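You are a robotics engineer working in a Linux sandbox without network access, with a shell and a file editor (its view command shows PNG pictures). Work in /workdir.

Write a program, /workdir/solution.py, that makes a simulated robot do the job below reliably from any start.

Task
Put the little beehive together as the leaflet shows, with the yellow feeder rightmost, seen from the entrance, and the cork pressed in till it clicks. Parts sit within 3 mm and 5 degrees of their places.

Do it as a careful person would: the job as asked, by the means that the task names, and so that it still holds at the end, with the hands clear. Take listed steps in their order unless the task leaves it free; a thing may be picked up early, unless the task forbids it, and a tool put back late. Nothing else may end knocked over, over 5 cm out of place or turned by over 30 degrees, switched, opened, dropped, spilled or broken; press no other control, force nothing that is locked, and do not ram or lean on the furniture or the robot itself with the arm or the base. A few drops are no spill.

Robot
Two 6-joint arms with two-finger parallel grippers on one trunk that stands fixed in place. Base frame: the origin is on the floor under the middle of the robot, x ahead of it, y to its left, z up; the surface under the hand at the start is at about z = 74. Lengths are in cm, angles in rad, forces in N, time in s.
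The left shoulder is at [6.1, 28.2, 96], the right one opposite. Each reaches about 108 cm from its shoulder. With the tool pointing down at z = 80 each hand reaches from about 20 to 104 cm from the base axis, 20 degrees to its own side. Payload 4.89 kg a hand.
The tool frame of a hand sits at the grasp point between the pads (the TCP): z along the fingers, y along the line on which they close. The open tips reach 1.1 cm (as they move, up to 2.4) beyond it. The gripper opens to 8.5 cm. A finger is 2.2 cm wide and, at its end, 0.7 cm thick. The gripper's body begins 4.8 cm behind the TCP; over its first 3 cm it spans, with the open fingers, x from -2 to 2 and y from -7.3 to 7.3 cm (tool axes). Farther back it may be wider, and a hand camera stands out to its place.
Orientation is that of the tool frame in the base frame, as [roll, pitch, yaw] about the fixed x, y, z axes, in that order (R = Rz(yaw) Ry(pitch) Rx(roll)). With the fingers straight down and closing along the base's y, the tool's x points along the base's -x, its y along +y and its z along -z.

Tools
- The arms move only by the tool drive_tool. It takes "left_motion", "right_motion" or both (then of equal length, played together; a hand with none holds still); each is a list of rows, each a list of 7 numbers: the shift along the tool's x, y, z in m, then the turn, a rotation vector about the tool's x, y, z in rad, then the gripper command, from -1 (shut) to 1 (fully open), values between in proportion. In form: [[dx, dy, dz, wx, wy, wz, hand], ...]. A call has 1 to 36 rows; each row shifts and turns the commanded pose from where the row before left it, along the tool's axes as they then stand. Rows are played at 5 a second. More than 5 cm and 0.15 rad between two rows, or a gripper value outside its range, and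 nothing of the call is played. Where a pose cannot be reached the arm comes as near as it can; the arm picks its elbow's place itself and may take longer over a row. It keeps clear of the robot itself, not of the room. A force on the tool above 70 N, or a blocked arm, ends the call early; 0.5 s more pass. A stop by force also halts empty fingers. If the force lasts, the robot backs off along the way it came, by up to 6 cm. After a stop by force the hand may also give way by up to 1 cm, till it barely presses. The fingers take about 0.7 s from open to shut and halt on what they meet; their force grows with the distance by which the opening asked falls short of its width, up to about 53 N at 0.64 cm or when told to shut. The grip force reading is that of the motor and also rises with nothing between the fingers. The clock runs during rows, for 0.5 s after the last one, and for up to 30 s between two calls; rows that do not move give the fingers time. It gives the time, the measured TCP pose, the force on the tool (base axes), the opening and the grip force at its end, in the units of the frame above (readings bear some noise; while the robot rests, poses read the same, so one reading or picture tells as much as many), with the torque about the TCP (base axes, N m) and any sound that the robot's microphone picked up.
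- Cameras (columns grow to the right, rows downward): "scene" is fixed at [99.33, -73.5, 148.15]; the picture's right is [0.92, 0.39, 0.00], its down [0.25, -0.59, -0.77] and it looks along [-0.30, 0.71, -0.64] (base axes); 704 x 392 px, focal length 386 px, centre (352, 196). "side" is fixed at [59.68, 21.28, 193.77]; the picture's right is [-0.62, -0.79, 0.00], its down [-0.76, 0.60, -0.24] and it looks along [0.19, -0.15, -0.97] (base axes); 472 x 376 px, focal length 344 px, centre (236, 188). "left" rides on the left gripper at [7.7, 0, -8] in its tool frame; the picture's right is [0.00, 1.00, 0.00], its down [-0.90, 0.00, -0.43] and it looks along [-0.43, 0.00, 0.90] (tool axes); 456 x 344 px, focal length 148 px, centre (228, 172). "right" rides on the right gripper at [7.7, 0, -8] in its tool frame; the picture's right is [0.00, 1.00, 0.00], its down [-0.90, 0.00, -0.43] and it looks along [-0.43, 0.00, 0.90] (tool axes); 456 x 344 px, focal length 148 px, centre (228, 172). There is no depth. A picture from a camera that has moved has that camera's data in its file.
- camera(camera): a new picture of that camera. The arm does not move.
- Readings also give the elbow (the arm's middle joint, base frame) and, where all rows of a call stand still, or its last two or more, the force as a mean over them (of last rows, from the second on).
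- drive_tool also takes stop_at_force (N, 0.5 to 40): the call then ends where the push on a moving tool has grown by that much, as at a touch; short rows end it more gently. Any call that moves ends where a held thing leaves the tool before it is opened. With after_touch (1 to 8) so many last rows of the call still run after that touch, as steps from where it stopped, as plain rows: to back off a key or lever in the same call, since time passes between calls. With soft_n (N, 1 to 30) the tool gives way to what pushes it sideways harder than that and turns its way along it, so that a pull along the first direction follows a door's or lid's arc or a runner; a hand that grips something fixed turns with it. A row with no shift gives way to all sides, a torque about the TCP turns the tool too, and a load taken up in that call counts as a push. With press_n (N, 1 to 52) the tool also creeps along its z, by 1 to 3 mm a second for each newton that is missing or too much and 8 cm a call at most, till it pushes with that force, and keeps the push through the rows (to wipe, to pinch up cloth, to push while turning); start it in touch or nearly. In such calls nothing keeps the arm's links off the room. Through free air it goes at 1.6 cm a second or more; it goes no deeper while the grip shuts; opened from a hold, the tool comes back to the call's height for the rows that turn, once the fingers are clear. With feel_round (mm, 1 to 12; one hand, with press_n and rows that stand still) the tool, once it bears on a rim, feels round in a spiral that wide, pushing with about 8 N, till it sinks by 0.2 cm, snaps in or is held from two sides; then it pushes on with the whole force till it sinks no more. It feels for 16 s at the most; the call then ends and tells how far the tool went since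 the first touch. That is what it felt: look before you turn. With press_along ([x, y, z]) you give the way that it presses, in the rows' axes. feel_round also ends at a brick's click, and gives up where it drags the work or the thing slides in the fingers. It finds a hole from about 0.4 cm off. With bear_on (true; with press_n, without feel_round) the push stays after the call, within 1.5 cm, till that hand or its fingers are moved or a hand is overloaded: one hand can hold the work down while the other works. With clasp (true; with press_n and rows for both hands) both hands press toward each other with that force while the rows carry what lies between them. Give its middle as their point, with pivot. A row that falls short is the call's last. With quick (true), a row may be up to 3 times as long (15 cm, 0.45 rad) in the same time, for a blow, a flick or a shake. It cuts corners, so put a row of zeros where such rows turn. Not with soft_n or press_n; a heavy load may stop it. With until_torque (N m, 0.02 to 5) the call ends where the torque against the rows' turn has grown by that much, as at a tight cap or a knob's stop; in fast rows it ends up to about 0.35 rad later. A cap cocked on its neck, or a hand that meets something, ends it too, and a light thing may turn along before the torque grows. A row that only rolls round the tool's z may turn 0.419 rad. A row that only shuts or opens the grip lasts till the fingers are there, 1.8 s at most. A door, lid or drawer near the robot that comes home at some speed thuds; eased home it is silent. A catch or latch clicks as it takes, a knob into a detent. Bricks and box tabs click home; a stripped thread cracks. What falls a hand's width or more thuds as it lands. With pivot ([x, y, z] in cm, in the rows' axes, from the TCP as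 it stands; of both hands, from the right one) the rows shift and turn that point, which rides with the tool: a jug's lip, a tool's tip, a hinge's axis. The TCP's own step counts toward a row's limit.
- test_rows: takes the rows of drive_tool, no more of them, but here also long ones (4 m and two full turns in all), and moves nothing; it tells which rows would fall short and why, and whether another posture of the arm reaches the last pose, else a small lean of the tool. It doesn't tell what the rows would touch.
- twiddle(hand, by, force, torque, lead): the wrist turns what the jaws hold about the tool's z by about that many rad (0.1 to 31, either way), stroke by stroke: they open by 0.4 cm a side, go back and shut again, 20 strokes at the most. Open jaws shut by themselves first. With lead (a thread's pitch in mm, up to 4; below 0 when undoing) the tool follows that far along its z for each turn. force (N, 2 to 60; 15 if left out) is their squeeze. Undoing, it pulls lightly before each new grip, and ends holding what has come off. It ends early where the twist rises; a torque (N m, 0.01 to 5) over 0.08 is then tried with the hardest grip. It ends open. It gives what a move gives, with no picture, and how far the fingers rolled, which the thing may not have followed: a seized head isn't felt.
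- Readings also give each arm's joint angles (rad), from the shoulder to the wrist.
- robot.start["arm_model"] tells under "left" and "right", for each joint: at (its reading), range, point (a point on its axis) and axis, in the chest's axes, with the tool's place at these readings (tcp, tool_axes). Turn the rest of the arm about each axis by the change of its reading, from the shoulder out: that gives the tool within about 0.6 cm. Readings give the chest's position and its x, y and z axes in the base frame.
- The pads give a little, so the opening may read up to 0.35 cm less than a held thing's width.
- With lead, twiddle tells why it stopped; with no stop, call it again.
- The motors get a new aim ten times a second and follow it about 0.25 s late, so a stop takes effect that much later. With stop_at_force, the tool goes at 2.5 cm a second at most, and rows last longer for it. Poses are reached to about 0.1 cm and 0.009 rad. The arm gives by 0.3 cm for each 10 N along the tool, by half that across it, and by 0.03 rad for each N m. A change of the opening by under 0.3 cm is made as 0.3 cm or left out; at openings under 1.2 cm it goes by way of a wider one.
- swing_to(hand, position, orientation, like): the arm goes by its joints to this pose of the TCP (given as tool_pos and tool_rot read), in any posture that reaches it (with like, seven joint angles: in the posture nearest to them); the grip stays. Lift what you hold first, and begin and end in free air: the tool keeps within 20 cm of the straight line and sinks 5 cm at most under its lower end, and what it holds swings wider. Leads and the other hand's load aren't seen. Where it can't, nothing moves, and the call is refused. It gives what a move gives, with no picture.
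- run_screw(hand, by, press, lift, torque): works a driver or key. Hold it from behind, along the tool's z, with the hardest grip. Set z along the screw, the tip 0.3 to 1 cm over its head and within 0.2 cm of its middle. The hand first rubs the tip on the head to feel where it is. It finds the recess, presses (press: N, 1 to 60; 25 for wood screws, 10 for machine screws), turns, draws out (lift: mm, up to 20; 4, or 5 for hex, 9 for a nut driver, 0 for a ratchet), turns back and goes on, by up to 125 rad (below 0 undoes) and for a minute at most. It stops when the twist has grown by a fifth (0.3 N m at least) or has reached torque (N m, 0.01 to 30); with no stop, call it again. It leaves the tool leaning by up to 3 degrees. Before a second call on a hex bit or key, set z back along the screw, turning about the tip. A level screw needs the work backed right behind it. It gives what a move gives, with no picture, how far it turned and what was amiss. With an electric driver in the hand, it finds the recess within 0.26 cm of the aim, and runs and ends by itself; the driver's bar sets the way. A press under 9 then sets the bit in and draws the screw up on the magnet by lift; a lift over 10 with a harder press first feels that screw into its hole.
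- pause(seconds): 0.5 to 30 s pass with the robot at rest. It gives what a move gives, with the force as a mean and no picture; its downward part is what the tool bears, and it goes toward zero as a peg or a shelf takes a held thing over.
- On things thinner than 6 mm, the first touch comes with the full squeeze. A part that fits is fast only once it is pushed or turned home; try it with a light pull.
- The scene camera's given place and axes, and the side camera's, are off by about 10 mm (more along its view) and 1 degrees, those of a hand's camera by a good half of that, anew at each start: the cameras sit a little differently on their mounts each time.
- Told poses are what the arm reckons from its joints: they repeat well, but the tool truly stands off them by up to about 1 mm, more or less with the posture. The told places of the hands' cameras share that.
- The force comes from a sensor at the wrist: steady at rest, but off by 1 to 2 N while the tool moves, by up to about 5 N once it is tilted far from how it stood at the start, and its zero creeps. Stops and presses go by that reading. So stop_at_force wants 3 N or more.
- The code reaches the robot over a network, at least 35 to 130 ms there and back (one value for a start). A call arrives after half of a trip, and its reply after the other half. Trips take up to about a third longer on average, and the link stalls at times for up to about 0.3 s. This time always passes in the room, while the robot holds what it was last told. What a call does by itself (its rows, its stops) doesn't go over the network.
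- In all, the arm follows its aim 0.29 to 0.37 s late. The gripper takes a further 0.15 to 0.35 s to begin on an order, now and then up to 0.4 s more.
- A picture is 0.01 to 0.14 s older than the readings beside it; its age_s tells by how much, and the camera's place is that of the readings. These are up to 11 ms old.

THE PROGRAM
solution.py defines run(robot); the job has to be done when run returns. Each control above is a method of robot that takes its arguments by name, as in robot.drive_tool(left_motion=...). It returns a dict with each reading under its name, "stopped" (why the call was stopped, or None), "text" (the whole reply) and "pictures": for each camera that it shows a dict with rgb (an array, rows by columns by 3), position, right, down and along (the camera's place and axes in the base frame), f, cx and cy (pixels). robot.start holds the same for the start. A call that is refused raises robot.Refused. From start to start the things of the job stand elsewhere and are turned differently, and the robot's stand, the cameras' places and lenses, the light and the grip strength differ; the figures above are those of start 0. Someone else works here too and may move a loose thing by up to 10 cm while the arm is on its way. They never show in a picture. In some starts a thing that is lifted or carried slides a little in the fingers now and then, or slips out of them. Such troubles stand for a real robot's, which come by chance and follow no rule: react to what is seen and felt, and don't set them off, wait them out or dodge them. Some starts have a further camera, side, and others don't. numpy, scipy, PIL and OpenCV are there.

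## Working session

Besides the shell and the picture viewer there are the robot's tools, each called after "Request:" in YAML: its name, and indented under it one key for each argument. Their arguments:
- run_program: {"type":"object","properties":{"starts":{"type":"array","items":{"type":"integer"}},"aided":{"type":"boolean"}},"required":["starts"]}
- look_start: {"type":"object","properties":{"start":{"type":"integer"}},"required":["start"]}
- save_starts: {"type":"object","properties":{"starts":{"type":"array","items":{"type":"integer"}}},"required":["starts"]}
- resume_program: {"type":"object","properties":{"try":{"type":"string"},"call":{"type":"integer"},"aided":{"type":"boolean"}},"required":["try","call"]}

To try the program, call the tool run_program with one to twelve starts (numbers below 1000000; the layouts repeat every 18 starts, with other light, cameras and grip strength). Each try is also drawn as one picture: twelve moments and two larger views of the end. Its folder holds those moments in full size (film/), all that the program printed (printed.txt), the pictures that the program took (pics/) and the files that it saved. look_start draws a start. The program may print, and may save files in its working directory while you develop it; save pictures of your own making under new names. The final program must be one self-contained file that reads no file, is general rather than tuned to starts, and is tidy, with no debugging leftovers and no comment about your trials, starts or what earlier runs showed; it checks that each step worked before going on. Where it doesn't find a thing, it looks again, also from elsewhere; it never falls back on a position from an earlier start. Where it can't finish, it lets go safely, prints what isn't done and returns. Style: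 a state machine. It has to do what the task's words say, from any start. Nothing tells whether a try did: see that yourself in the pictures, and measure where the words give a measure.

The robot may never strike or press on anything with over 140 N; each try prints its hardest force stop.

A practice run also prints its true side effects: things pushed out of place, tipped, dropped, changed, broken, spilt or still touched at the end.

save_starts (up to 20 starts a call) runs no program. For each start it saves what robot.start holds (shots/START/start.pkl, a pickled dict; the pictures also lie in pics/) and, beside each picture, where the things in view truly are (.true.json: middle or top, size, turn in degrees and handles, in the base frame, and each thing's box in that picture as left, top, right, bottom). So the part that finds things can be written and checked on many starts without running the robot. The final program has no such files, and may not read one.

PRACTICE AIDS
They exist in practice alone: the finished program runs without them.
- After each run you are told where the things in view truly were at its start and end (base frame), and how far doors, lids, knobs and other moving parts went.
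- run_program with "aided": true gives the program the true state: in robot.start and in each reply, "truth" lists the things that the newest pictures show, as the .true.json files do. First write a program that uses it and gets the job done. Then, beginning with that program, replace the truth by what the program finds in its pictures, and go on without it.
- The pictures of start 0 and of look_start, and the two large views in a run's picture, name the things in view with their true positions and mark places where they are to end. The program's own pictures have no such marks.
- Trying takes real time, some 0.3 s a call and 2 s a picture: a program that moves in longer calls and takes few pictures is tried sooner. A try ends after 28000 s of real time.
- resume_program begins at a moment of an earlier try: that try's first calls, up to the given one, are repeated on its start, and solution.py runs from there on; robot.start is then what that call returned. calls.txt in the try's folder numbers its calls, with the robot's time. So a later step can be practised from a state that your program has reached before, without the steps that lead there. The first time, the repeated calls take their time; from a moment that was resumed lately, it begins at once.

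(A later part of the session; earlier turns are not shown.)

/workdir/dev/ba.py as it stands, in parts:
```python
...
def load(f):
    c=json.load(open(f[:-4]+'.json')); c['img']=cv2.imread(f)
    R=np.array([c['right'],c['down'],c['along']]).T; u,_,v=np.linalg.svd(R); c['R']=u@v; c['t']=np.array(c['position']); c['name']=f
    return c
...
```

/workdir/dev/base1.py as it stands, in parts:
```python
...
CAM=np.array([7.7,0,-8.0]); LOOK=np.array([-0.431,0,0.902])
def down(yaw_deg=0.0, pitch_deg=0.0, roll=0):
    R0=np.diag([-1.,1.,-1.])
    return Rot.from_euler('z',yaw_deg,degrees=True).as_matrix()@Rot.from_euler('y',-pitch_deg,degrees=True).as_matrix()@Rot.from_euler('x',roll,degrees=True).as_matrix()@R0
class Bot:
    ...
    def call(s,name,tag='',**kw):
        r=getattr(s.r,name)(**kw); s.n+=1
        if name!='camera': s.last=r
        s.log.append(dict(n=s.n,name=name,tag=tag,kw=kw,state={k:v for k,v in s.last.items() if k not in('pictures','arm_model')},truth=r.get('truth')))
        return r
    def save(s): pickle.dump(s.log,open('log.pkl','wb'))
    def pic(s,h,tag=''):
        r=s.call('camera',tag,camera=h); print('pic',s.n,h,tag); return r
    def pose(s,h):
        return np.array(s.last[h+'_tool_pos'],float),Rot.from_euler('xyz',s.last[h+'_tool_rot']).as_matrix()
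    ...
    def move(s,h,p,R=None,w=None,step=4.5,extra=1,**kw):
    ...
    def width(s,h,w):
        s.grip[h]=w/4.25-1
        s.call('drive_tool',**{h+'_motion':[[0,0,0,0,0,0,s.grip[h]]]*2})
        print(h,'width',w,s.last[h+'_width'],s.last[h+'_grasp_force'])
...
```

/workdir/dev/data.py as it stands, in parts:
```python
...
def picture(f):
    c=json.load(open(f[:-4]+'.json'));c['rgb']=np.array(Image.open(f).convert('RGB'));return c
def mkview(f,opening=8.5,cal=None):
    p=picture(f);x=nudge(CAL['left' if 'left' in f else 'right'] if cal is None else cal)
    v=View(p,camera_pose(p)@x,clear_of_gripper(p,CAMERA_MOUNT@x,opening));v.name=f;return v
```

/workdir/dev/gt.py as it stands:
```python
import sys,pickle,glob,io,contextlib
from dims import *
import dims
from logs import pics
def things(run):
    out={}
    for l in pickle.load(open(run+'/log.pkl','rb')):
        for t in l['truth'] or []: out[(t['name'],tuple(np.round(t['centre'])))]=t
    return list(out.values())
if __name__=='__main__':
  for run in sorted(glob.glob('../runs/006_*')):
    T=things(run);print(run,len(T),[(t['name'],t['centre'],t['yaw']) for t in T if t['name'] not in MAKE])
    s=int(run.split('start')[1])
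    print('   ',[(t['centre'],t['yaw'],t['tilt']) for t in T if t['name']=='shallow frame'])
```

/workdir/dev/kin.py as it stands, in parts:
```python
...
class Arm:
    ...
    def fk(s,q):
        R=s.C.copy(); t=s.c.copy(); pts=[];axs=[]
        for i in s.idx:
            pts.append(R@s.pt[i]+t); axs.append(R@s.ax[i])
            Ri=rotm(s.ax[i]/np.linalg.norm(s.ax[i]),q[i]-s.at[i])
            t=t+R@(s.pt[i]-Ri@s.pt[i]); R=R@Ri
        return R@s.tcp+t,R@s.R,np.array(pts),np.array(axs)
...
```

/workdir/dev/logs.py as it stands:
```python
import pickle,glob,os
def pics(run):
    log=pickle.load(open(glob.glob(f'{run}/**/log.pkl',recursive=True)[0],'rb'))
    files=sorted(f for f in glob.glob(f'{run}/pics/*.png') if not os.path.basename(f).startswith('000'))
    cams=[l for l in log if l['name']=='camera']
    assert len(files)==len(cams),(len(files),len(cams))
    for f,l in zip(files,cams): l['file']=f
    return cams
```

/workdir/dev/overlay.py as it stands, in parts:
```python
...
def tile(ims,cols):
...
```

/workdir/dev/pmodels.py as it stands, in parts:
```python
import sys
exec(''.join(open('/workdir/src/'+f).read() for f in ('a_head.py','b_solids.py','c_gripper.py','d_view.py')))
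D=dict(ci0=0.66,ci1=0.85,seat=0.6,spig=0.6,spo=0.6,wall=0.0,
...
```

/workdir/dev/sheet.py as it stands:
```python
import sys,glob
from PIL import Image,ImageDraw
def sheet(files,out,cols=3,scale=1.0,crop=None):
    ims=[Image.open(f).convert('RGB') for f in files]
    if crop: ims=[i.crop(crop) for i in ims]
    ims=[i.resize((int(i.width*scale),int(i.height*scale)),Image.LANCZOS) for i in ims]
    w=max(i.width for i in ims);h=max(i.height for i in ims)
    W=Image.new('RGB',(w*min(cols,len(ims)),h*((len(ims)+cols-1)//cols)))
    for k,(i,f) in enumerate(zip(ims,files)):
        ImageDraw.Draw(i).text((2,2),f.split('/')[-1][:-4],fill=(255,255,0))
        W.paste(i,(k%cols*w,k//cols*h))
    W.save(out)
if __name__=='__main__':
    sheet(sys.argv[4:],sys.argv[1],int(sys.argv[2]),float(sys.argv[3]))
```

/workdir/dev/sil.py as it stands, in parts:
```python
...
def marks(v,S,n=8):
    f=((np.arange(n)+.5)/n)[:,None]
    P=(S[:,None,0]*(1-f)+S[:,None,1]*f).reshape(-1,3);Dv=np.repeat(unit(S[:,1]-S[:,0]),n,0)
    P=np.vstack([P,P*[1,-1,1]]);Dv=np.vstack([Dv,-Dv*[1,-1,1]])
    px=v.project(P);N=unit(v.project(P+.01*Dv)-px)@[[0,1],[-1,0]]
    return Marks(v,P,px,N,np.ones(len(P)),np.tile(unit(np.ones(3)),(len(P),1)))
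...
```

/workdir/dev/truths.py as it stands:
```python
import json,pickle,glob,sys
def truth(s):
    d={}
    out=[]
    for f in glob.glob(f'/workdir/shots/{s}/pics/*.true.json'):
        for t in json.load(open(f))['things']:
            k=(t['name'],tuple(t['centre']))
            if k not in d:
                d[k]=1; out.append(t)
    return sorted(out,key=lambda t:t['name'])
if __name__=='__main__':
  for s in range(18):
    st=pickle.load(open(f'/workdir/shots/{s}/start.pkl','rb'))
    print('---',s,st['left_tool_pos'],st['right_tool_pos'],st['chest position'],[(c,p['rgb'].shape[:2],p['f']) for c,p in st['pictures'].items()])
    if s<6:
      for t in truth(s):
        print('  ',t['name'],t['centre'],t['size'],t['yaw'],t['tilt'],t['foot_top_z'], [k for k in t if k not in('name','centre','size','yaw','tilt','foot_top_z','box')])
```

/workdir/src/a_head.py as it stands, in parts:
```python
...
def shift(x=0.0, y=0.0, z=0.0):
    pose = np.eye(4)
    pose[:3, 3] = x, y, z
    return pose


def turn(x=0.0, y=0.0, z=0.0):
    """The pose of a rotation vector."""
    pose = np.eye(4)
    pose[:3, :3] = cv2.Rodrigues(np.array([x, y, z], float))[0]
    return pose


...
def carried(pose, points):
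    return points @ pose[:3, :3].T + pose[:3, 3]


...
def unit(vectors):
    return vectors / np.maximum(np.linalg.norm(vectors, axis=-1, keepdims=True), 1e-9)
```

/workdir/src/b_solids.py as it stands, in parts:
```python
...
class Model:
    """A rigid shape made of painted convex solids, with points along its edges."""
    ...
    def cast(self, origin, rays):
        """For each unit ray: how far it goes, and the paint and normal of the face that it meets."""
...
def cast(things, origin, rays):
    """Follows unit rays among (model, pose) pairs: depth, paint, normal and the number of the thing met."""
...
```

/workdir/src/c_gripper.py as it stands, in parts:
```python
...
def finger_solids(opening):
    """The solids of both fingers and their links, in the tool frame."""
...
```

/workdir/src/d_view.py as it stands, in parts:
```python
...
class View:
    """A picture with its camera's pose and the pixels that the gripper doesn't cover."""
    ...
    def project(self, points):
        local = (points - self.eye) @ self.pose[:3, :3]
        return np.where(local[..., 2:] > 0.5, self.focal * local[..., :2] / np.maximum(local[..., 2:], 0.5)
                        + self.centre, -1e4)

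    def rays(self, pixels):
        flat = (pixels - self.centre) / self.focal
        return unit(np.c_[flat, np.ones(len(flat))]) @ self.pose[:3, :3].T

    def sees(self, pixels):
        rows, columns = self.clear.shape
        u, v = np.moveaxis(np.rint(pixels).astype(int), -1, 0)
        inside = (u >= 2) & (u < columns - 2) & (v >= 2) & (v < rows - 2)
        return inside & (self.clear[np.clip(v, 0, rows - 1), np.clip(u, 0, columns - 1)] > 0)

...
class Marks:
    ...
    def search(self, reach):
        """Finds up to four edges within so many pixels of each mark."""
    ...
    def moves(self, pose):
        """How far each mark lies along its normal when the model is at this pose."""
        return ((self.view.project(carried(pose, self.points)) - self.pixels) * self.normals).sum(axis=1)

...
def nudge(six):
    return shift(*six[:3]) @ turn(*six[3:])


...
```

View /workdir/dev/a.png

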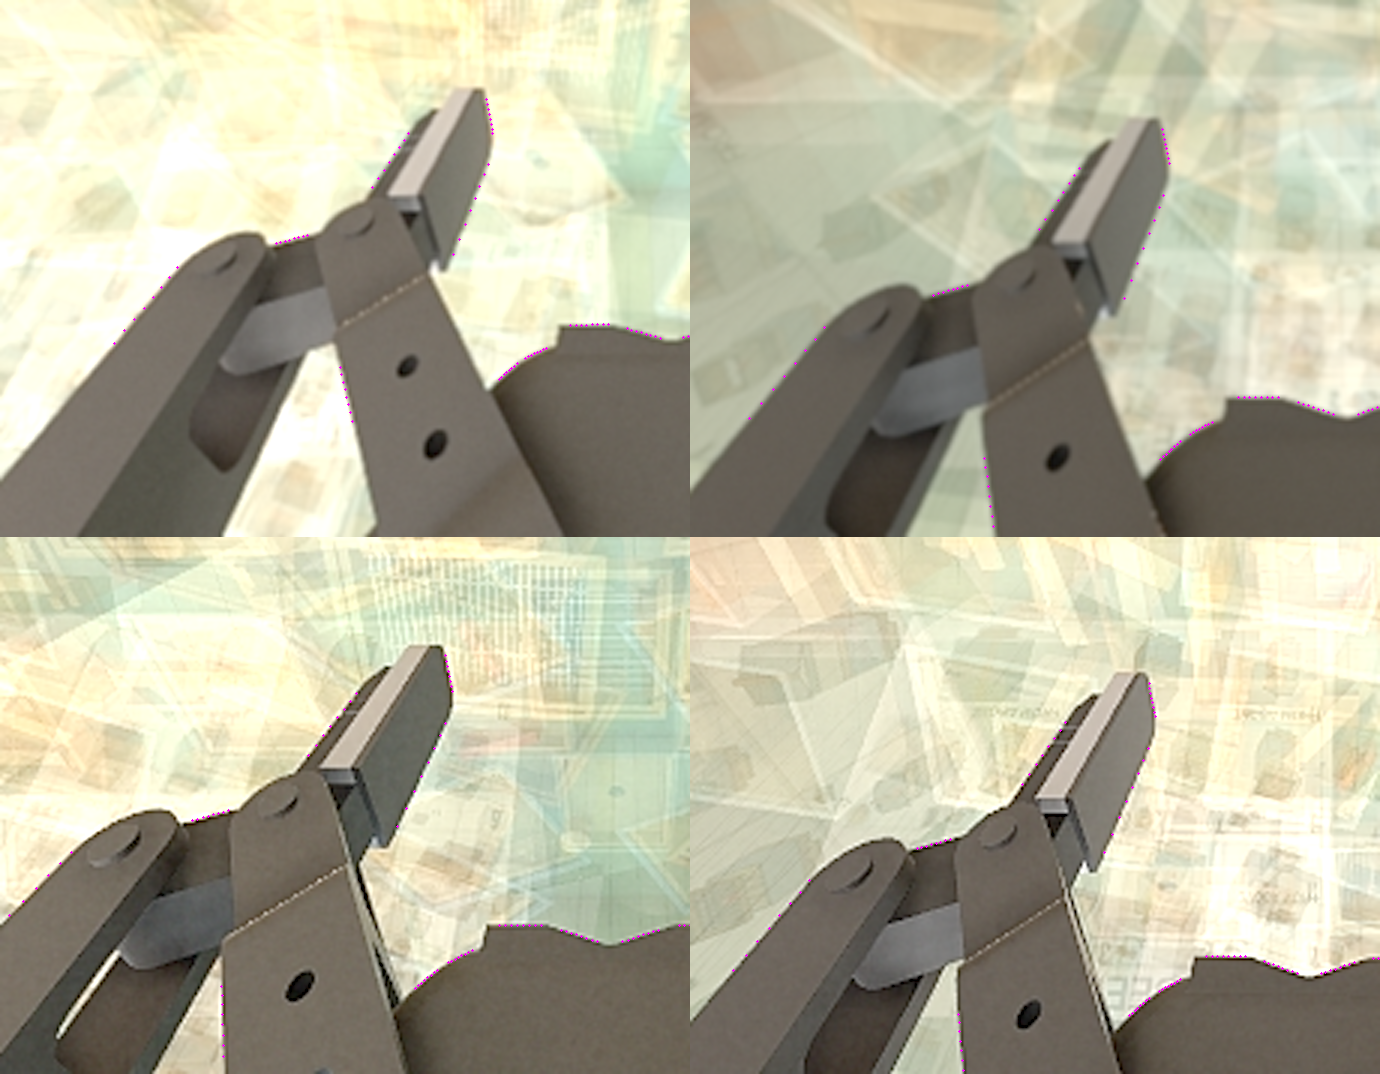

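```bash
cd /workdir/dev && cat > col.py <<'E'
from gt import *
import collections
d=pickle.load(open('dims.pkl','rb'))[0];M={n:MAKE[n](d) for n in MAKE}
names=list(PAINTS);out=collections.defaultdict(list)
for run in sorted(glob.glob('../runs/006_*')):
    if run[-2:] in('24','25'): continue
    objs,vd,cal=pickle.load(open(run+'/gt.pkl','rb'))
    th=[(M[n],T) for n,T in objs]+[(Model(table=[box(61,104,-55,55,70,74)]),np.eye(4))];nm=[o[0] for o in objs]+['table']
    for h in('left','right'):
        acc=collections.defaultdict(list)
        for f in sorted(glob.glob(run+f'/pics/*_{h}.png'))[1:7]:
            v=mkview(f,8.5,cal[h]+vd[f]);px=np.mgrid[0:344:2,0:456:2][::-1].reshape(2,-1).T.astype(float)
            dep,pa,no,met=cast(th,v.eye,v.rays(px));up=no[:,2]>.8
            lab=np.where((met>=0)&v.sees(px),met*100+pa*2+up,-1).reshape(172,228).astype('f4')
            ok=(cv2.erode(lab,np.ones((2,2)))==cv2.dilate(lab,np.ones((2,2))))&(lab>=0);im=v.image[::2,::2]
            for l in np.unique(lab[ok]).astype(int): acc[(nm[l//100],names[l%100//2],l%2)].append(im[ok&(lab==l)])
        for k,a in acc.items():
            a=np.vstack(a)
            if len(a)>8: out[k].append(np.median(a,0))
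for k in sorted(out):
    a=np.log(np.array(out[k]));ch=a-a.mean(1,keepdims=True)
    print(k,len(a),np.exp(a.mean(0)).round(),'sd level',a.mean(1).std().round(2),'sd chroma',ch.std(0).round(3))
E
python3 col.py
```

```text
('cork bung', 'pine', np.int64(0)) 16 [113.  93.  57.] sd level 0.16 sd chroma [0.046 0.016 0.044]
('cork bung', 'pine', np.int64(1)) 20 [234. 208. 149.] sd level 0.14 sd chroma [0.062 0.015 0.053]
('deep frame', 'brood', np.int64(0)) 13 [62. 36.  9.] sd level 0.14 sd chroma [0.112 0.081 0.19 ]
('deep frame', 'cedar', np.int64(0)) 12 [97. 61. 26.] sd level 0.16 sd chroma [0.078 0.044 0.112]
('deep frame', 'cedar', np.int64(1)) 15 [213. 157.  94.] sd level 0.1 sd chroma [0.04  0.013 0.042]
('deep hive box', 'blue', np.int64(0)) 20 [ 69.  96. 111.] sd level 0.13 sd chroma [0.035 0.01  0.03 ]
('deep hive box', 'blue', np.int64(1)) 2 [141. 170. 185.] sd level 0.05 sd chroma [0.054 0.016 0.037]
('deep hive box', 'pine', np.int64(0)) 19 [120.  88.  50.] sd level 0.16 sd chroma [0.036 0.012 0.042]
('deep hive box', 'pine', np.int64(1)) 11 [181. 152. 109.] sd level 0.13 sd chroma [0.035 0.009 0.037]
('deep rack', 'cedar', np.int64(0)) 20 [116.  77.  37.] sd level 0.16 sd chroma [0.049 0.017 0.045]
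('deep rack', 'cedar', np.int64(1)) 12 [129.  87.  51.] sd level 0.23 sd chroma [0.074 0.031 0.099]
('entrance block', 'red', np.int64(0)) 15 [96. 40. 28.] sd level 0.32 sd chroma [0.113 0.042 0.084]
('entrance block', 'red', np.int64(1)) 19 [228. 108.  90.] sd level 0.17 sd chroma [0.097 0.036 0.064]
('frame feeder', 'black', np.int64(0)) 12 [104.  76.   6.] sd level 0.23 sd chroma [0.093 0.083 0.174]
('frame feeder', 'yellow', np.int64(0)) 11 [156. 124.  18.] sd level 0.27 sd chroma [0.12  0.115 0.229]
('frame feeder', 'yellow', np.int64(1)) 12 [155. 124.  19.] sd level 0.23 sd chroma [0.151 0.124 0.273]
('hive floor', 'cedar', np.int64(0)) 20 [98. 62. 29.] sd level 0.12 sd chroma [0.046 0.013 0.053]
('hive floor', 'cedar', np.int64(1)) 20 [204. 141.  81.] sd level 0.14 sd chroma [0.045 0.015 0.055]
('hive roof', 'cedar', np.int64(0)) 20 [124.  87.  51.] sd level 0.18 sd chroma [0.104 0.036 0.13 ]
('hive roof', 'cedar', np.int64(1)) 20 [223. 161.  99.] sd level 0.1 sd chroma [0.042 0.013 0.048]
('hive roof', 'cream', np.int64(0)) 20 [114.  91.  57.] sd level 0.43 sd chroma [0.292 0.034 0.317]
('hive roof', 'slate', np.int64(1)) 20 [173. 173. 167.] sd level 0.1 sd chroma [0.029 0.008 0.027]
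('inner cover', 'mint', np.int64(0)) 20 [66. 79. 61.] sd level 0.17 sd chroma [0.045 0.011 0.045]
('inner cover', 'mint', np.int64(1)) 2 [143. 146. 111.] sd level 0.07 sd chroma [0.018 0.003 0.015]
('inner cover', 'pine', np.int64(0)) 20 [128.  88.  46.] sd level 0.16 sd chroma [0.072 0.015 0.082]
('inner cover', 'pine', np.int64(1)) 20 [198. 146.  85.] sd level 0.12 sd chroma [0.032 0.011 0.033]
('queen excluder', 'pine', np.int64(0)) 20 [118.  89.  51.] sd level 0.14 sd chroma [0.04  0.016 0.045]
('queen excluder', 'pine', np.int64(1)) 20 [230. 196. 137.] sd level 0.09 sd chroma [0.045 0.01  0.045]
('queen excluder', 'wire', np.int64(1)) 20 [101. 103.  91.] sd level 0.12 sd chroma [0.037 0.02  0.036]
('shallow frame', 'honey', np.int64(0)) 20 [144. 113.  47.] sd level 0.16 sd chroma [0.05  0.03  0.038]
('shallow frame', 'pine', np.int64(0)) 20 [135.  97.  54.] sd level 0.21 sd chroma [0.057 0.014 0.058]
('shallow frame', 'pine', np.int64(1)) 20 [242. 214. 152.] sd level 0.1 sd chroma [0.054 0.013 0.05 ]
('shallow hive box', 'cream', np.int64(0)) 20 [164. 155. 129.] sd level 0.14 sd chroma [0.031 0.01  0.03 ]
('shallow hive box', 'cream', np.int64(1)) 5 [219. 216. 199.] sd level 0.12 sd chroma [0.03  0.01  0.028]
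('shallow hive box', 'pine', np.int64(0)) 19 [125.  93.  53.] sd level 0.16 sd chroma [0.034 0.009 0.035]
('shallow hive box', 'pine', np.int64(1)) 13 [195. 161. 110.] sd level 0.15 sd chroma [0.031 0.01  0.034]
('table', 'table', np.int64(1)) 20 [ 97. 117.  93.] sd level 0.09 sd chroma [0.039 0.012 0.036]
```

```bash
cd /workdir && python3 - <<'E'
import sys;sys.path.insert(0,'dev')
from truths import truth
for t in truth(1): print(t['name'],t['centre'],t['yaw'])
E
cat dev/base1.py > solution.py; cat >> solution.py <<'E'
def get(b,name,k=0):
    r=b.call('camera',camera='scene'); return sorted([t for t in r['truth'] if t['name']==name],key=lambda t:t['centre'][0])[k]
def side(b,target,dist,az,el):
    # left camera looks at target from azimuth az (deg; direction of view), elevation el (down positive)
    R=down(az,90-el-25.5); b.move('left',np.array(target)-R@LOOK*dist*0-R@(Rot.from_euler('y',25,degrees=True).as_matrix()@LOOK)*dist-R@CAM,R); b.pic('left')
def run(robot):
    b=Bot(robot)
    try:
        h='right'
        b.move(h,[70,-8,104],down(0))
        R=down(-80,75)
        b.move('left',[70,22,118],R); b.pic('left')
        b.move(h,[70,-8,104],down(90)); b.pic('left')
        b.move(h,[77.1,-40.2,90],down(-12+90),w=3.0); b.move(h,[77.1,-40.2,83.2]); b.width(h,0); b.move(h,[77.1,-40.2,100])
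        b.move(h,[70,0,112],down(0)); b.move('left',[70,14,114],R); b.pic('left')
        b.move(h,[70,-2,112],down(90)); b.pic('left')
        b.move(h,[70,-2,112],down(45)); b.pic('left')
        b.move(h,[77.1,-40.2,100],down(-12+90)); b.move(h,[77.1,-40.2,83.0],stop_at_force=4); b.width(h,3); b.move(h,[77.1,-40.2,95])
        t=get(b,'hive roof'); x,y,_=t['centre']; yaw=t['yaw']+90
        b.move(h,[x,y,86],down(yaw),w=4); t=get(b,'hive roof'); x,y,_=t['centre']; yaw=t['yaw']+90; b.move(h,[x,y,86],down(yaw))
        b.move(h,[x,y,80.3]); b.width(h,0); b.move(h,[x,y,100]); b.move(h,[70,-10,122],down(0)); b.pic('left')
        b.move(h,[70,-10,122],down(60)); b.pic('left')
        b.move(h,[x,y,100],down(yaw)); b.move(h,[x,y,82]); b.move(h,[x,y,80.0],stop_at_force=4); b.width(h,4); b.move(h,[x,y,100]); b.move(h,[65,-35,105])
        h='left'; b.move(h,[70,20,105],down(0))
        t=get(b,'hive floor'); a=np.radians(t['yaw']); c=np.array(t['centre'][:2]); ex=np.array([np.cos(a),np.sin(a)]); ey=np.array([-ex[1],ex[0]])
        p=c+ey*1.5-ex*8.2; yaw=t['yaw']+90
        b.move(h,[*p,86],down(yaw),w=3.5); b.move(h,[*p,78.2]); b.width(h,0); b.move(h,[*p,95]); b.pic(h)
        b.move(h,[p[0]-12,p[1],95],down(yaw+10)); b.move(h,[p[0]-12,p[1],80]); b.move(h,[p[0]-12,p[1],77.9],stop_at_force=4); b.width(h,3.5); b.move(h,[p[0]-12,p[1],100])
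    finally: b.save()
E
```

```text
cork bung [66.5, 12.5, 75.1] 102.0
deep frame [66.4, 41.4, 80.5] -8.0
deep frame [74.9, 40.2, 80.5] -8.0
deep frame [79.2, 39.6, 80.5] -8.0
deep hive box [99.0, 42.8, 79.8] -18.0
entrance block [64.3, -1.4, 75.0] -119.0
frame feeder [70.7, 40.8, 80.5] -8.0
hive floor [84.3, -0.5, 75.9] -93.0
hive roof [74.0, -20.8, 76.7] 3.0
inner cover [96.5, 21.6, 75.5] 28.0
queen excluder [74.0, 23.7, 75.5] -5.0
shallow frame [64.2, -41.7, 77.3] -5.0
shallow frame [92.1, -19.7, 77.3] 28.0
shallow frame [77.1, -40.2, 78.9] -12.0
shallow frame [101.3, -9.7, 77.3] 168.0
shallow hive box [96.4, -43.1, 78.2] -94.0
```

```bash
cd /workdir && sed -i 's/p\[0\]-12/p[0]-7/g' solution.py
```

```text
(no output)
```

Request:
run_program:
  starts: [1]
  aided: true

```text
start 1: the program ran to its end; ended at 88 s after 49 calls; force stops 0; side effects: none; picture: runs/007_start1/film.png
truly, at the start (base frame, cm): hive floor middle [84.3, -0.5, 75.9], turned -93.0 degrees; entrance block middle [64.3, -1.4, 75.0], turned -119.0 degrees; deep hive box middle [99.0, 42.8, 79.8], turned -18.0 degrees; deep frame middle [66.4, 41.4, 80.5], turned -8.0 degrees; deep frame middle [74.9, 40.2, 80.5], turned -8.0 degrees; deep frame middle [79.2, 39.6, 80.5], turned -8.0 degrees; frame feeder middle [70.7, 40.8, 80.5], turned -8.0 degrees; queen excluder middle [74.0, 23.7, 75.5], turned -5.0 degrees; shallow hive box middle [96.4, -43.1, 78.2], turned -94.0 degrees; shallow frame middle [64.2, -41.7, 77.3], turned -5.0 degrees; shallow frame middle [92.1, -19.7, 77.3], turned 28.0 degrees; shallow frame middle [77.1, -40.2, 78.9], turned -12.0 degrees; shallow frame middle [101.3, -9.7, 77.3], turned 168.0 degrees; inner cover middle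 [96.5, 21.6, 75.5], turned 28.0 degrees; hive roof middle [74.0, -20.8, 76.7], turned 3.0 degrees; cork bung middle [66.5, 12.5, 75.1], turned 102.0 degrees
truly, at the end (base frame, cm): hive floor middle [78.8, -0.7, 75.9], turned -83.0 degrees; entrance block middle [64.3, -1.4, 75.0], turned -119.0 degrees; deep hive box middle [99.0, 42.8, 79.8], turned -18.0 degrees; deep frame middle [66.4, 41.4, 80.5], turned -8.0 degrees; deep frame middle [74.9, 40.2, 80.5], turned -8.0 degrees; deep frame middle [79.2, 39.6, 80.5], turned -8.0 degrees; frame feeder middle [70.7, 40.8, 80.5], turned -8.0 degrees; queen excluder middle [74.0, 23.7, 75.5], turned -5.0 degrees; shallow hive box middle [96.4, -43.1, 78.2], turned -94.0 degrees; shallow frame middle [64.2, -41.7, 77.3], turned -5.0 degrees; shallow frame middle [92.1, -19.7, 77.3], turned 28.0 degrees; shallow frame middle [77.1, -40.3, 78.9], turned -12.0 degrees; shallow frame middle [101.3, -9.7, 77.3], turned 168.0 degrees; inner cover middle [96.5, 21.6, 75.5], turned 28.0 degrees; hive roof middle [74.0, -20.9, 76.7], turned 3.0 degrees; cork bung middle [66.5, 12.5, 75.1], turned 102.0 degrees
pic 3 left 
pic 5 left 
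right width 0 1.81 60.6
pic 12 left 
pic 14 left 
pic 16 left 
right -> [ 77.1 -40.2  83. ] got [ 77.09 -40.18  83.25] stopped in row 5 (right hand): the force on the tool changed by as much as was asked; the commanded pose now lies on the row's line, as far along as the tool got F [-0.2, -0.4, -0.1]
right width 3 2.97 0.1
right width 0 1.81 60.5
pic 29 left 
pic 31 left 
right -> [ 74.  -20.8  80. ] got [ 74.   -20.85  80.28] stopped in row 2 (right hand): the force on the tool changed by as much as was asked; the commanded pose now lies on the row's line, as far along as the tool got F [-0.2, -0.5, -2.9]
right width 4 4.05 0.2
left width 0 1.19 60.6
pic 44 left 
left -> [79.23  7.61 77.9 ] got [79.26  7.58 78.24] stopped in row 2 (left hand): the force on the tool changed by as much as was asked; the commanded pose now lies on the row's line, as far along as the tool got F [0.1, 0.0, -2.2]
left width 3.5 3.51 0.0
```

```bash
cd /workdir && python3 dev/sheet.py dev/a.png 3 1.35 $(ls runs/007_start1/pics/*_left.png | tail -n +2 | head -7) runs/007_start1/pics/$(ls runs/007_start1/pics | grep scene.png | tail -1); ls runs/007_start1/pics/*.png
```

```text
runs/007_start1/pics/000_left.png
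runs/007_start1/pics/000_right.png
runs/007_start1/pics/000_scene.png
runs/007_start1/pics/000_side.png
runs/007_start1/pics/004_left.png
runs/007_start1/pics/006_left.png
runs/007_start1/pics/015_left.png
runs/007_start1/pics/018_left.png
runs/007_start1/pics/020_left.png
runs/007_start1/pics/027_scene.png
runs/007_start1/pics/029_scene.png
runs/007_start1/pics/036_left.png
runs/007_start1/pics/039_left.png
runs/007_start1/pics/049_scene.png
runs/007_start1/pics/055_left.png
```

View /workdir/dev/a.png

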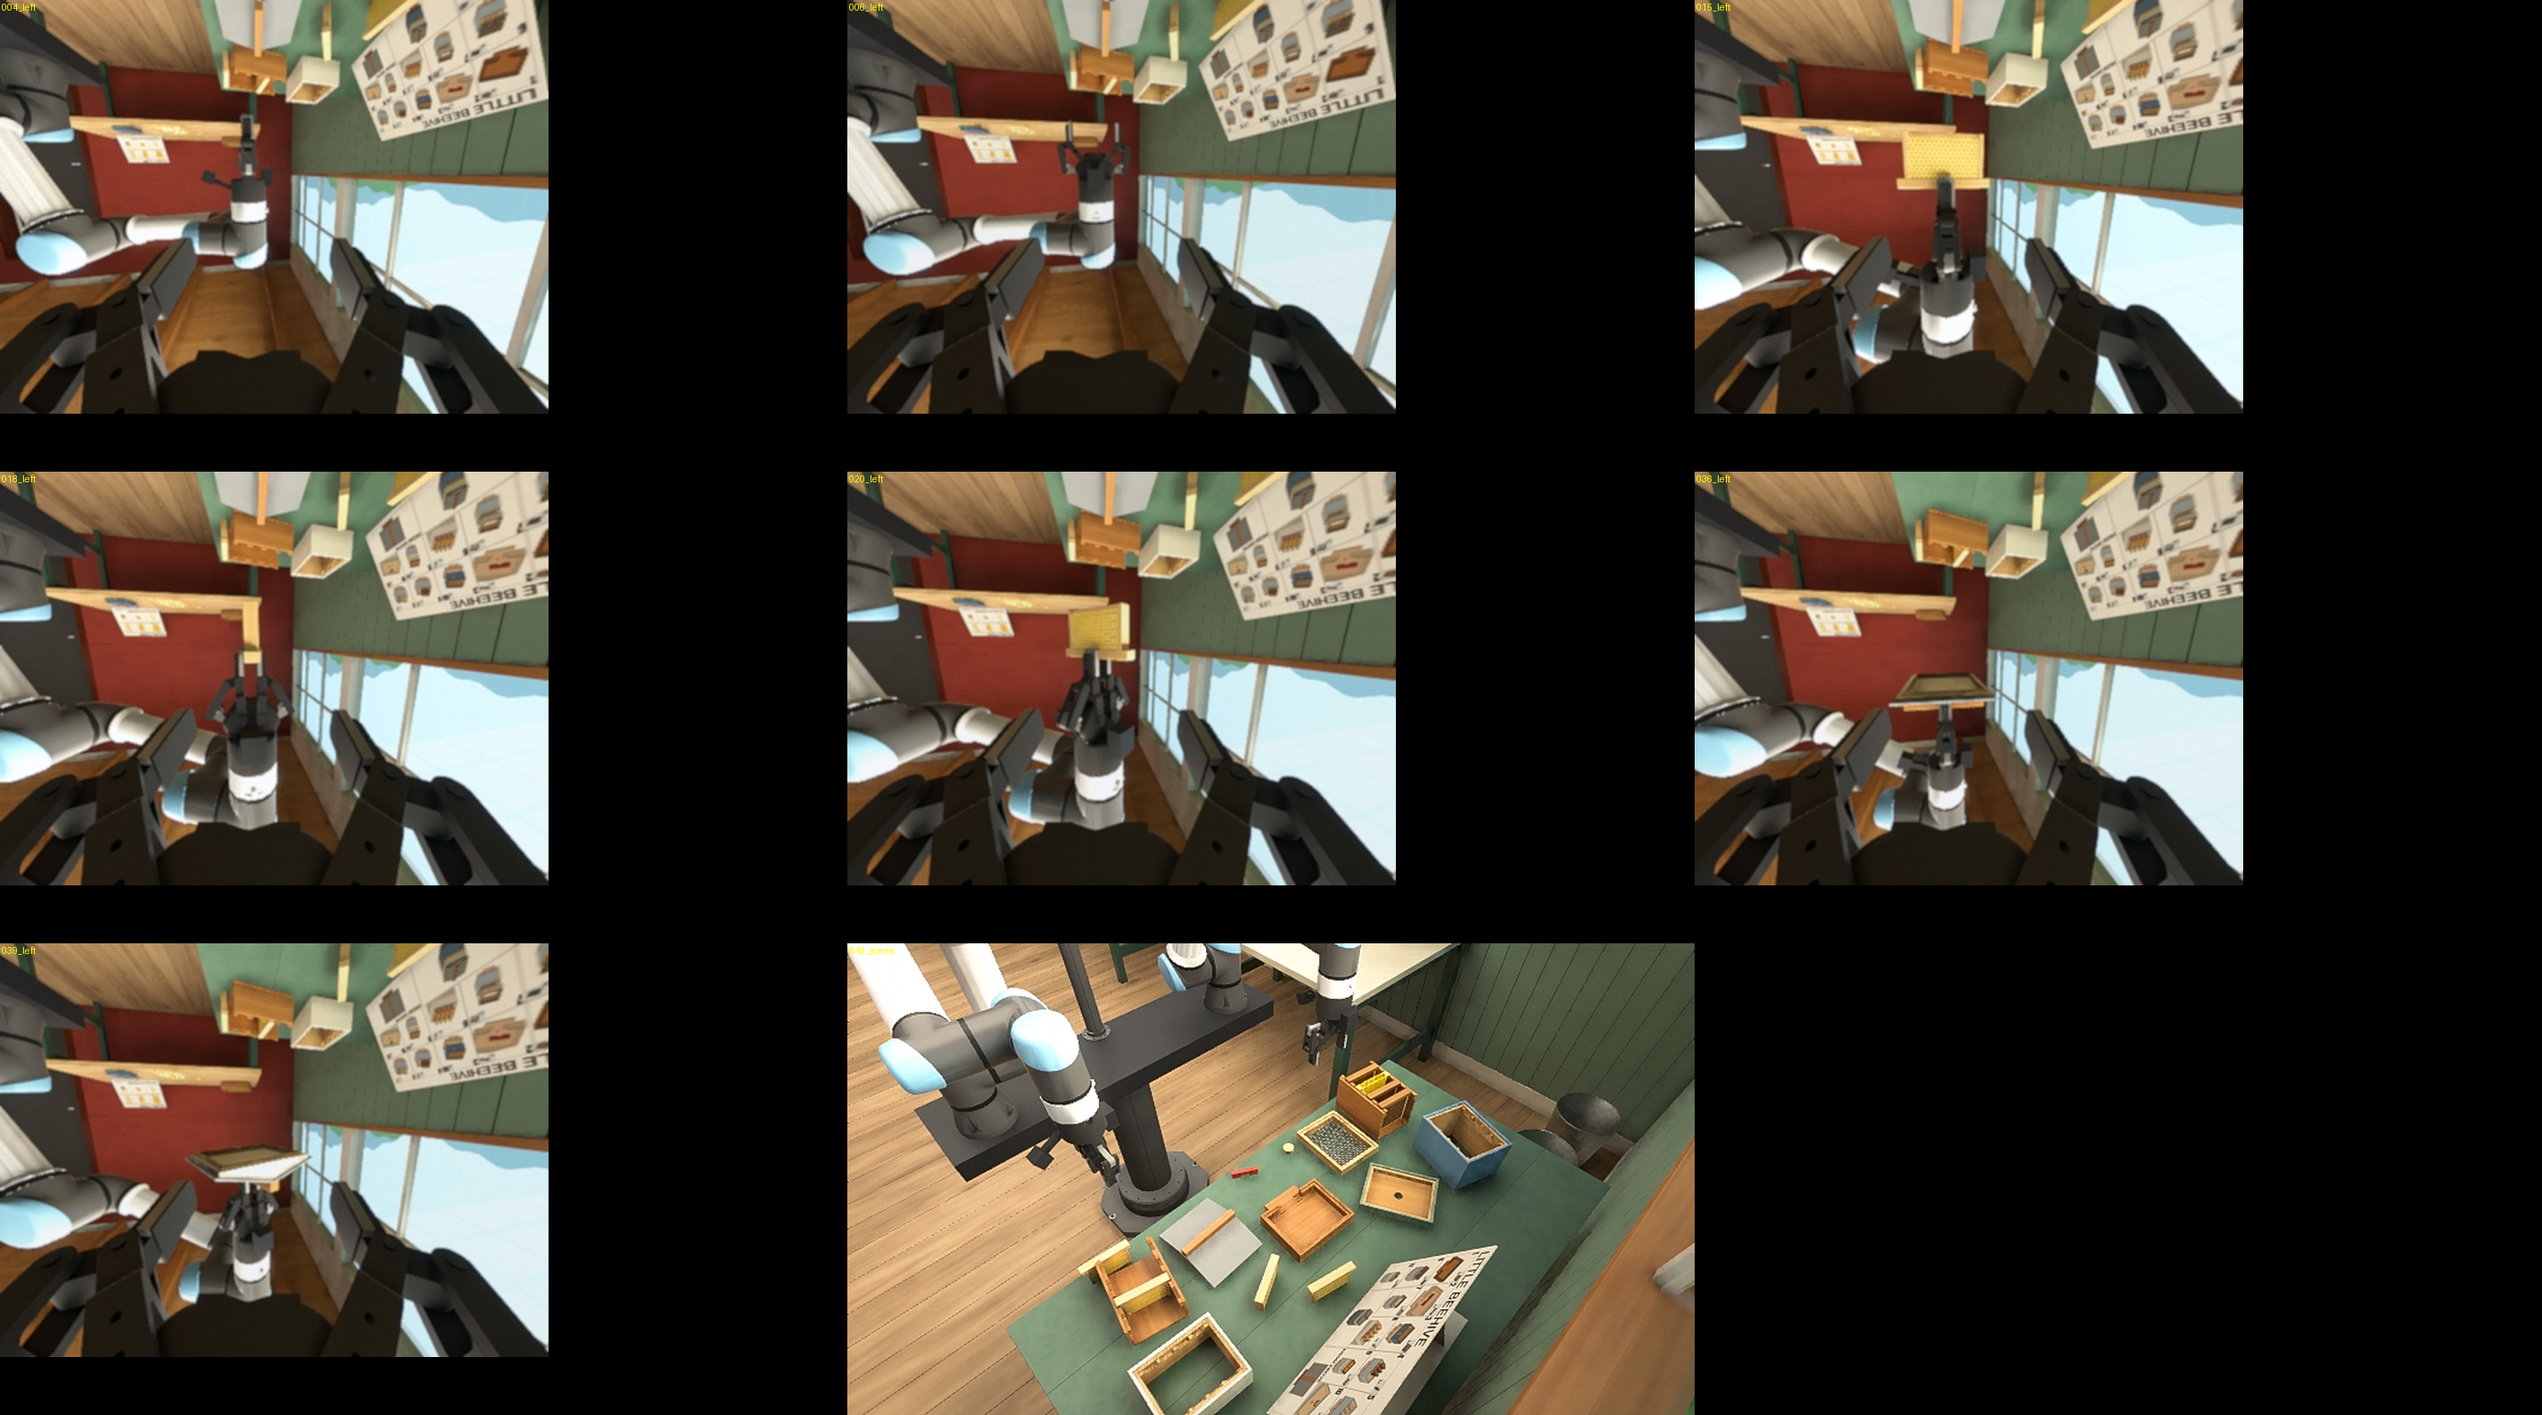

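```bash
cd /workdir/dev && cat > t4.py <<'E'
from gt import *
from logs import pics
from scipy.spatial.transform import Rotation as Rot
from kin import Arm
L=[l for l in pics('../runs/007_start1') if 'left' in l['file']]
st=pickle.load(open('../shots/1/start.pkl','rb'));A=Arm(st,'right')
d=pickle.load(open('dims.pkl','rb'))[0]
S=np.load('S2.npy')
from sil import marks
from scipy.optimize import least_squares
p=picture(L[0]['file']);p['rgb']=np.mean([picture(f)['rgb'] for f in glob.glob('../runs/007_start1/pics/*left.png')],0)
x=np.zeros(6)
for reach in (25,12,6,3,2):
    m=marks(View(p,CAMERA_MOUNT@nudge(x)),S).search(reach)
    def res(y):
        m.view.pose=CAMERA_MOUNT@nudge(y);m.view.eye=m.view.pose[:3,3]
        return np.r_[(m.moves(np.eye(4))-m.offsets[:,0])*(m.strengths[:,0]>.5),y/[1,1,1,.003,.003,.003]*reach/5]
    o=least_squares(res,x,loss='cauchy',f_scale=reach/8,x_scale=[1,1,1,.02,.02,.02]);x=o.x
print(x)
ims=[]
for k in (0,1,2,3,5,6):
    l=L[k];s=l['state'];T=shift(*s['right_tool_pos']);T[:3,:3]=Rot.from_euler('xyz',s['right_tool_rot']).as_matrix()
    v=mkview(l['file'],8.5,x)
    G=Model(black=finger_solids(s['right_width'])+PALM+[carried(CAMERA_MOUNT,box(-1.4,1.4,-1.4,1.4,-2.6,0))]);th=[(G,T)]
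    if k in(2,3): th.append((MAKE['shallow frame'](d),T@turn(y=np.pi)@turn(z=np.pi/2)@shift(z=75.6-83.2)))
    if k in(5,6): th.append((MAKE['hive roof'](d),T@turn(y=np.pi)@turn(z=np.pi/2)@shift(z=74-80.3)))
    P=np.vstack([carried(t,m.points) for m,t in th]);dd=np.linalg.norm(P-v.eye,axis=1);P=P[cast(th,v.eye,unit(P-v.eye))[0]>dd-.03]
    J=A.fk(s['right_joint angles'])[2]
    c=v.project(T[:3,3]).astype(int);lo=c+[-65,-55];Z=4
    im=cv2.resize(picture(l['file'])['rgb'][lo[1]:lo[1]+180,lo[0]:lo[0]+130],None,fx=Z,fy=Z,interpolation=cv2.INTER_CUBIC);im=(255*(im/255)**.65).astype('u1')
    for q in (v.project(P)-lo+.5)*Z-.5: cv2.circle(im,tuple(int(round(a)) for a in q),0,(0,255,255),-1)
    for j in J[2:]: cv2.circle(im,tuple(((v.project(j)-lo+.5)*Z).astype(int).tolist()),int(Z*147.5*5/np.linalg.norm(j-v.eye)),(0,255,0),1)
    ims.append(im)
Image.fromarray(tile(ims,3)).save('a.png')
E
python3 t4.py
```

```text
[ 0.777  0.345  0.278 -0.006 -0.006 -0.002]
```

View /workdir/dev/a.png

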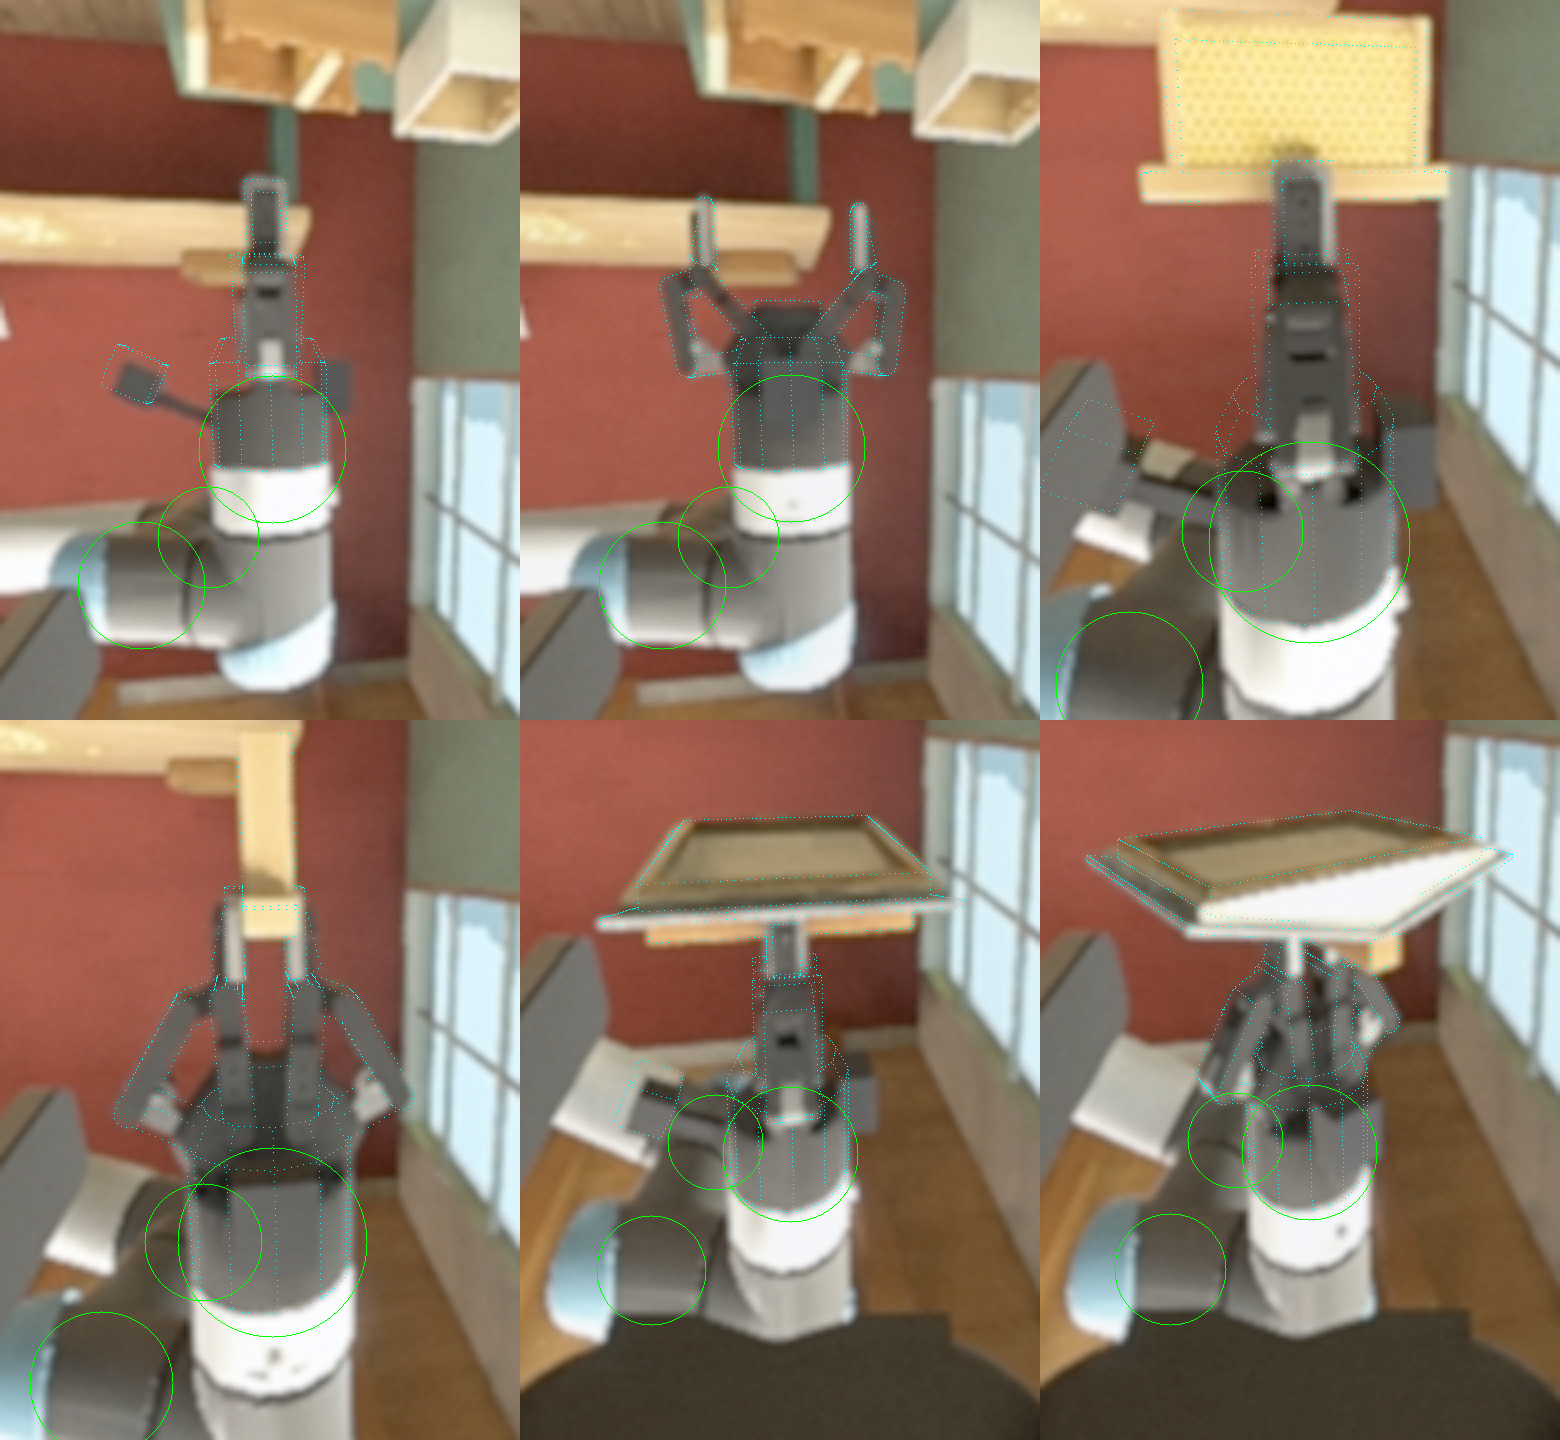

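```bash
cd /workdir
python3 - <<'E'
import numpy as np,sys
sys.path.insert(0,'/workdir/dev')
S=np.load('/workdir/dev/S2.npy');c=np.array([7.7,0,-8.]);S=c+(S-c)*1.012
for s in S: print(tuple(map(tuple,s.round(3).tolist())))
E
cp -r src src_old; sed -i "s#/workdir/src/#/workdir/src_old/#" dev/pmodels.py
```

```text
((-1.013, -4.241, -2.593), (-1.047, -4.26, 0.424))
((-0.707, -4.266, 0.94), (0.627, -4.24, 0.897))
((0.736, -5.566, -0.521), (0.729, -5.585, -2.323))
((1.231, -7.379, -4.156), (1.231, -7.23, -5.346))
((0.718, -6.153, -3.268), (0.723, -6.649, -3.453))
((1.043, -0.813, -4.984), (1.053, -1.401, -4.988))
((1.04, -0.123, -5.161), (1.04, -0.627, -5.025))
((0.764, -1.686, -5.114), (0.765, -1.975, -5.251))
((0.799, -2.038, -5.313), (0.744, -2.274, -5.485))
((1.76, -3.851, -5.793), (1.776, -3.373, -6.35))
```

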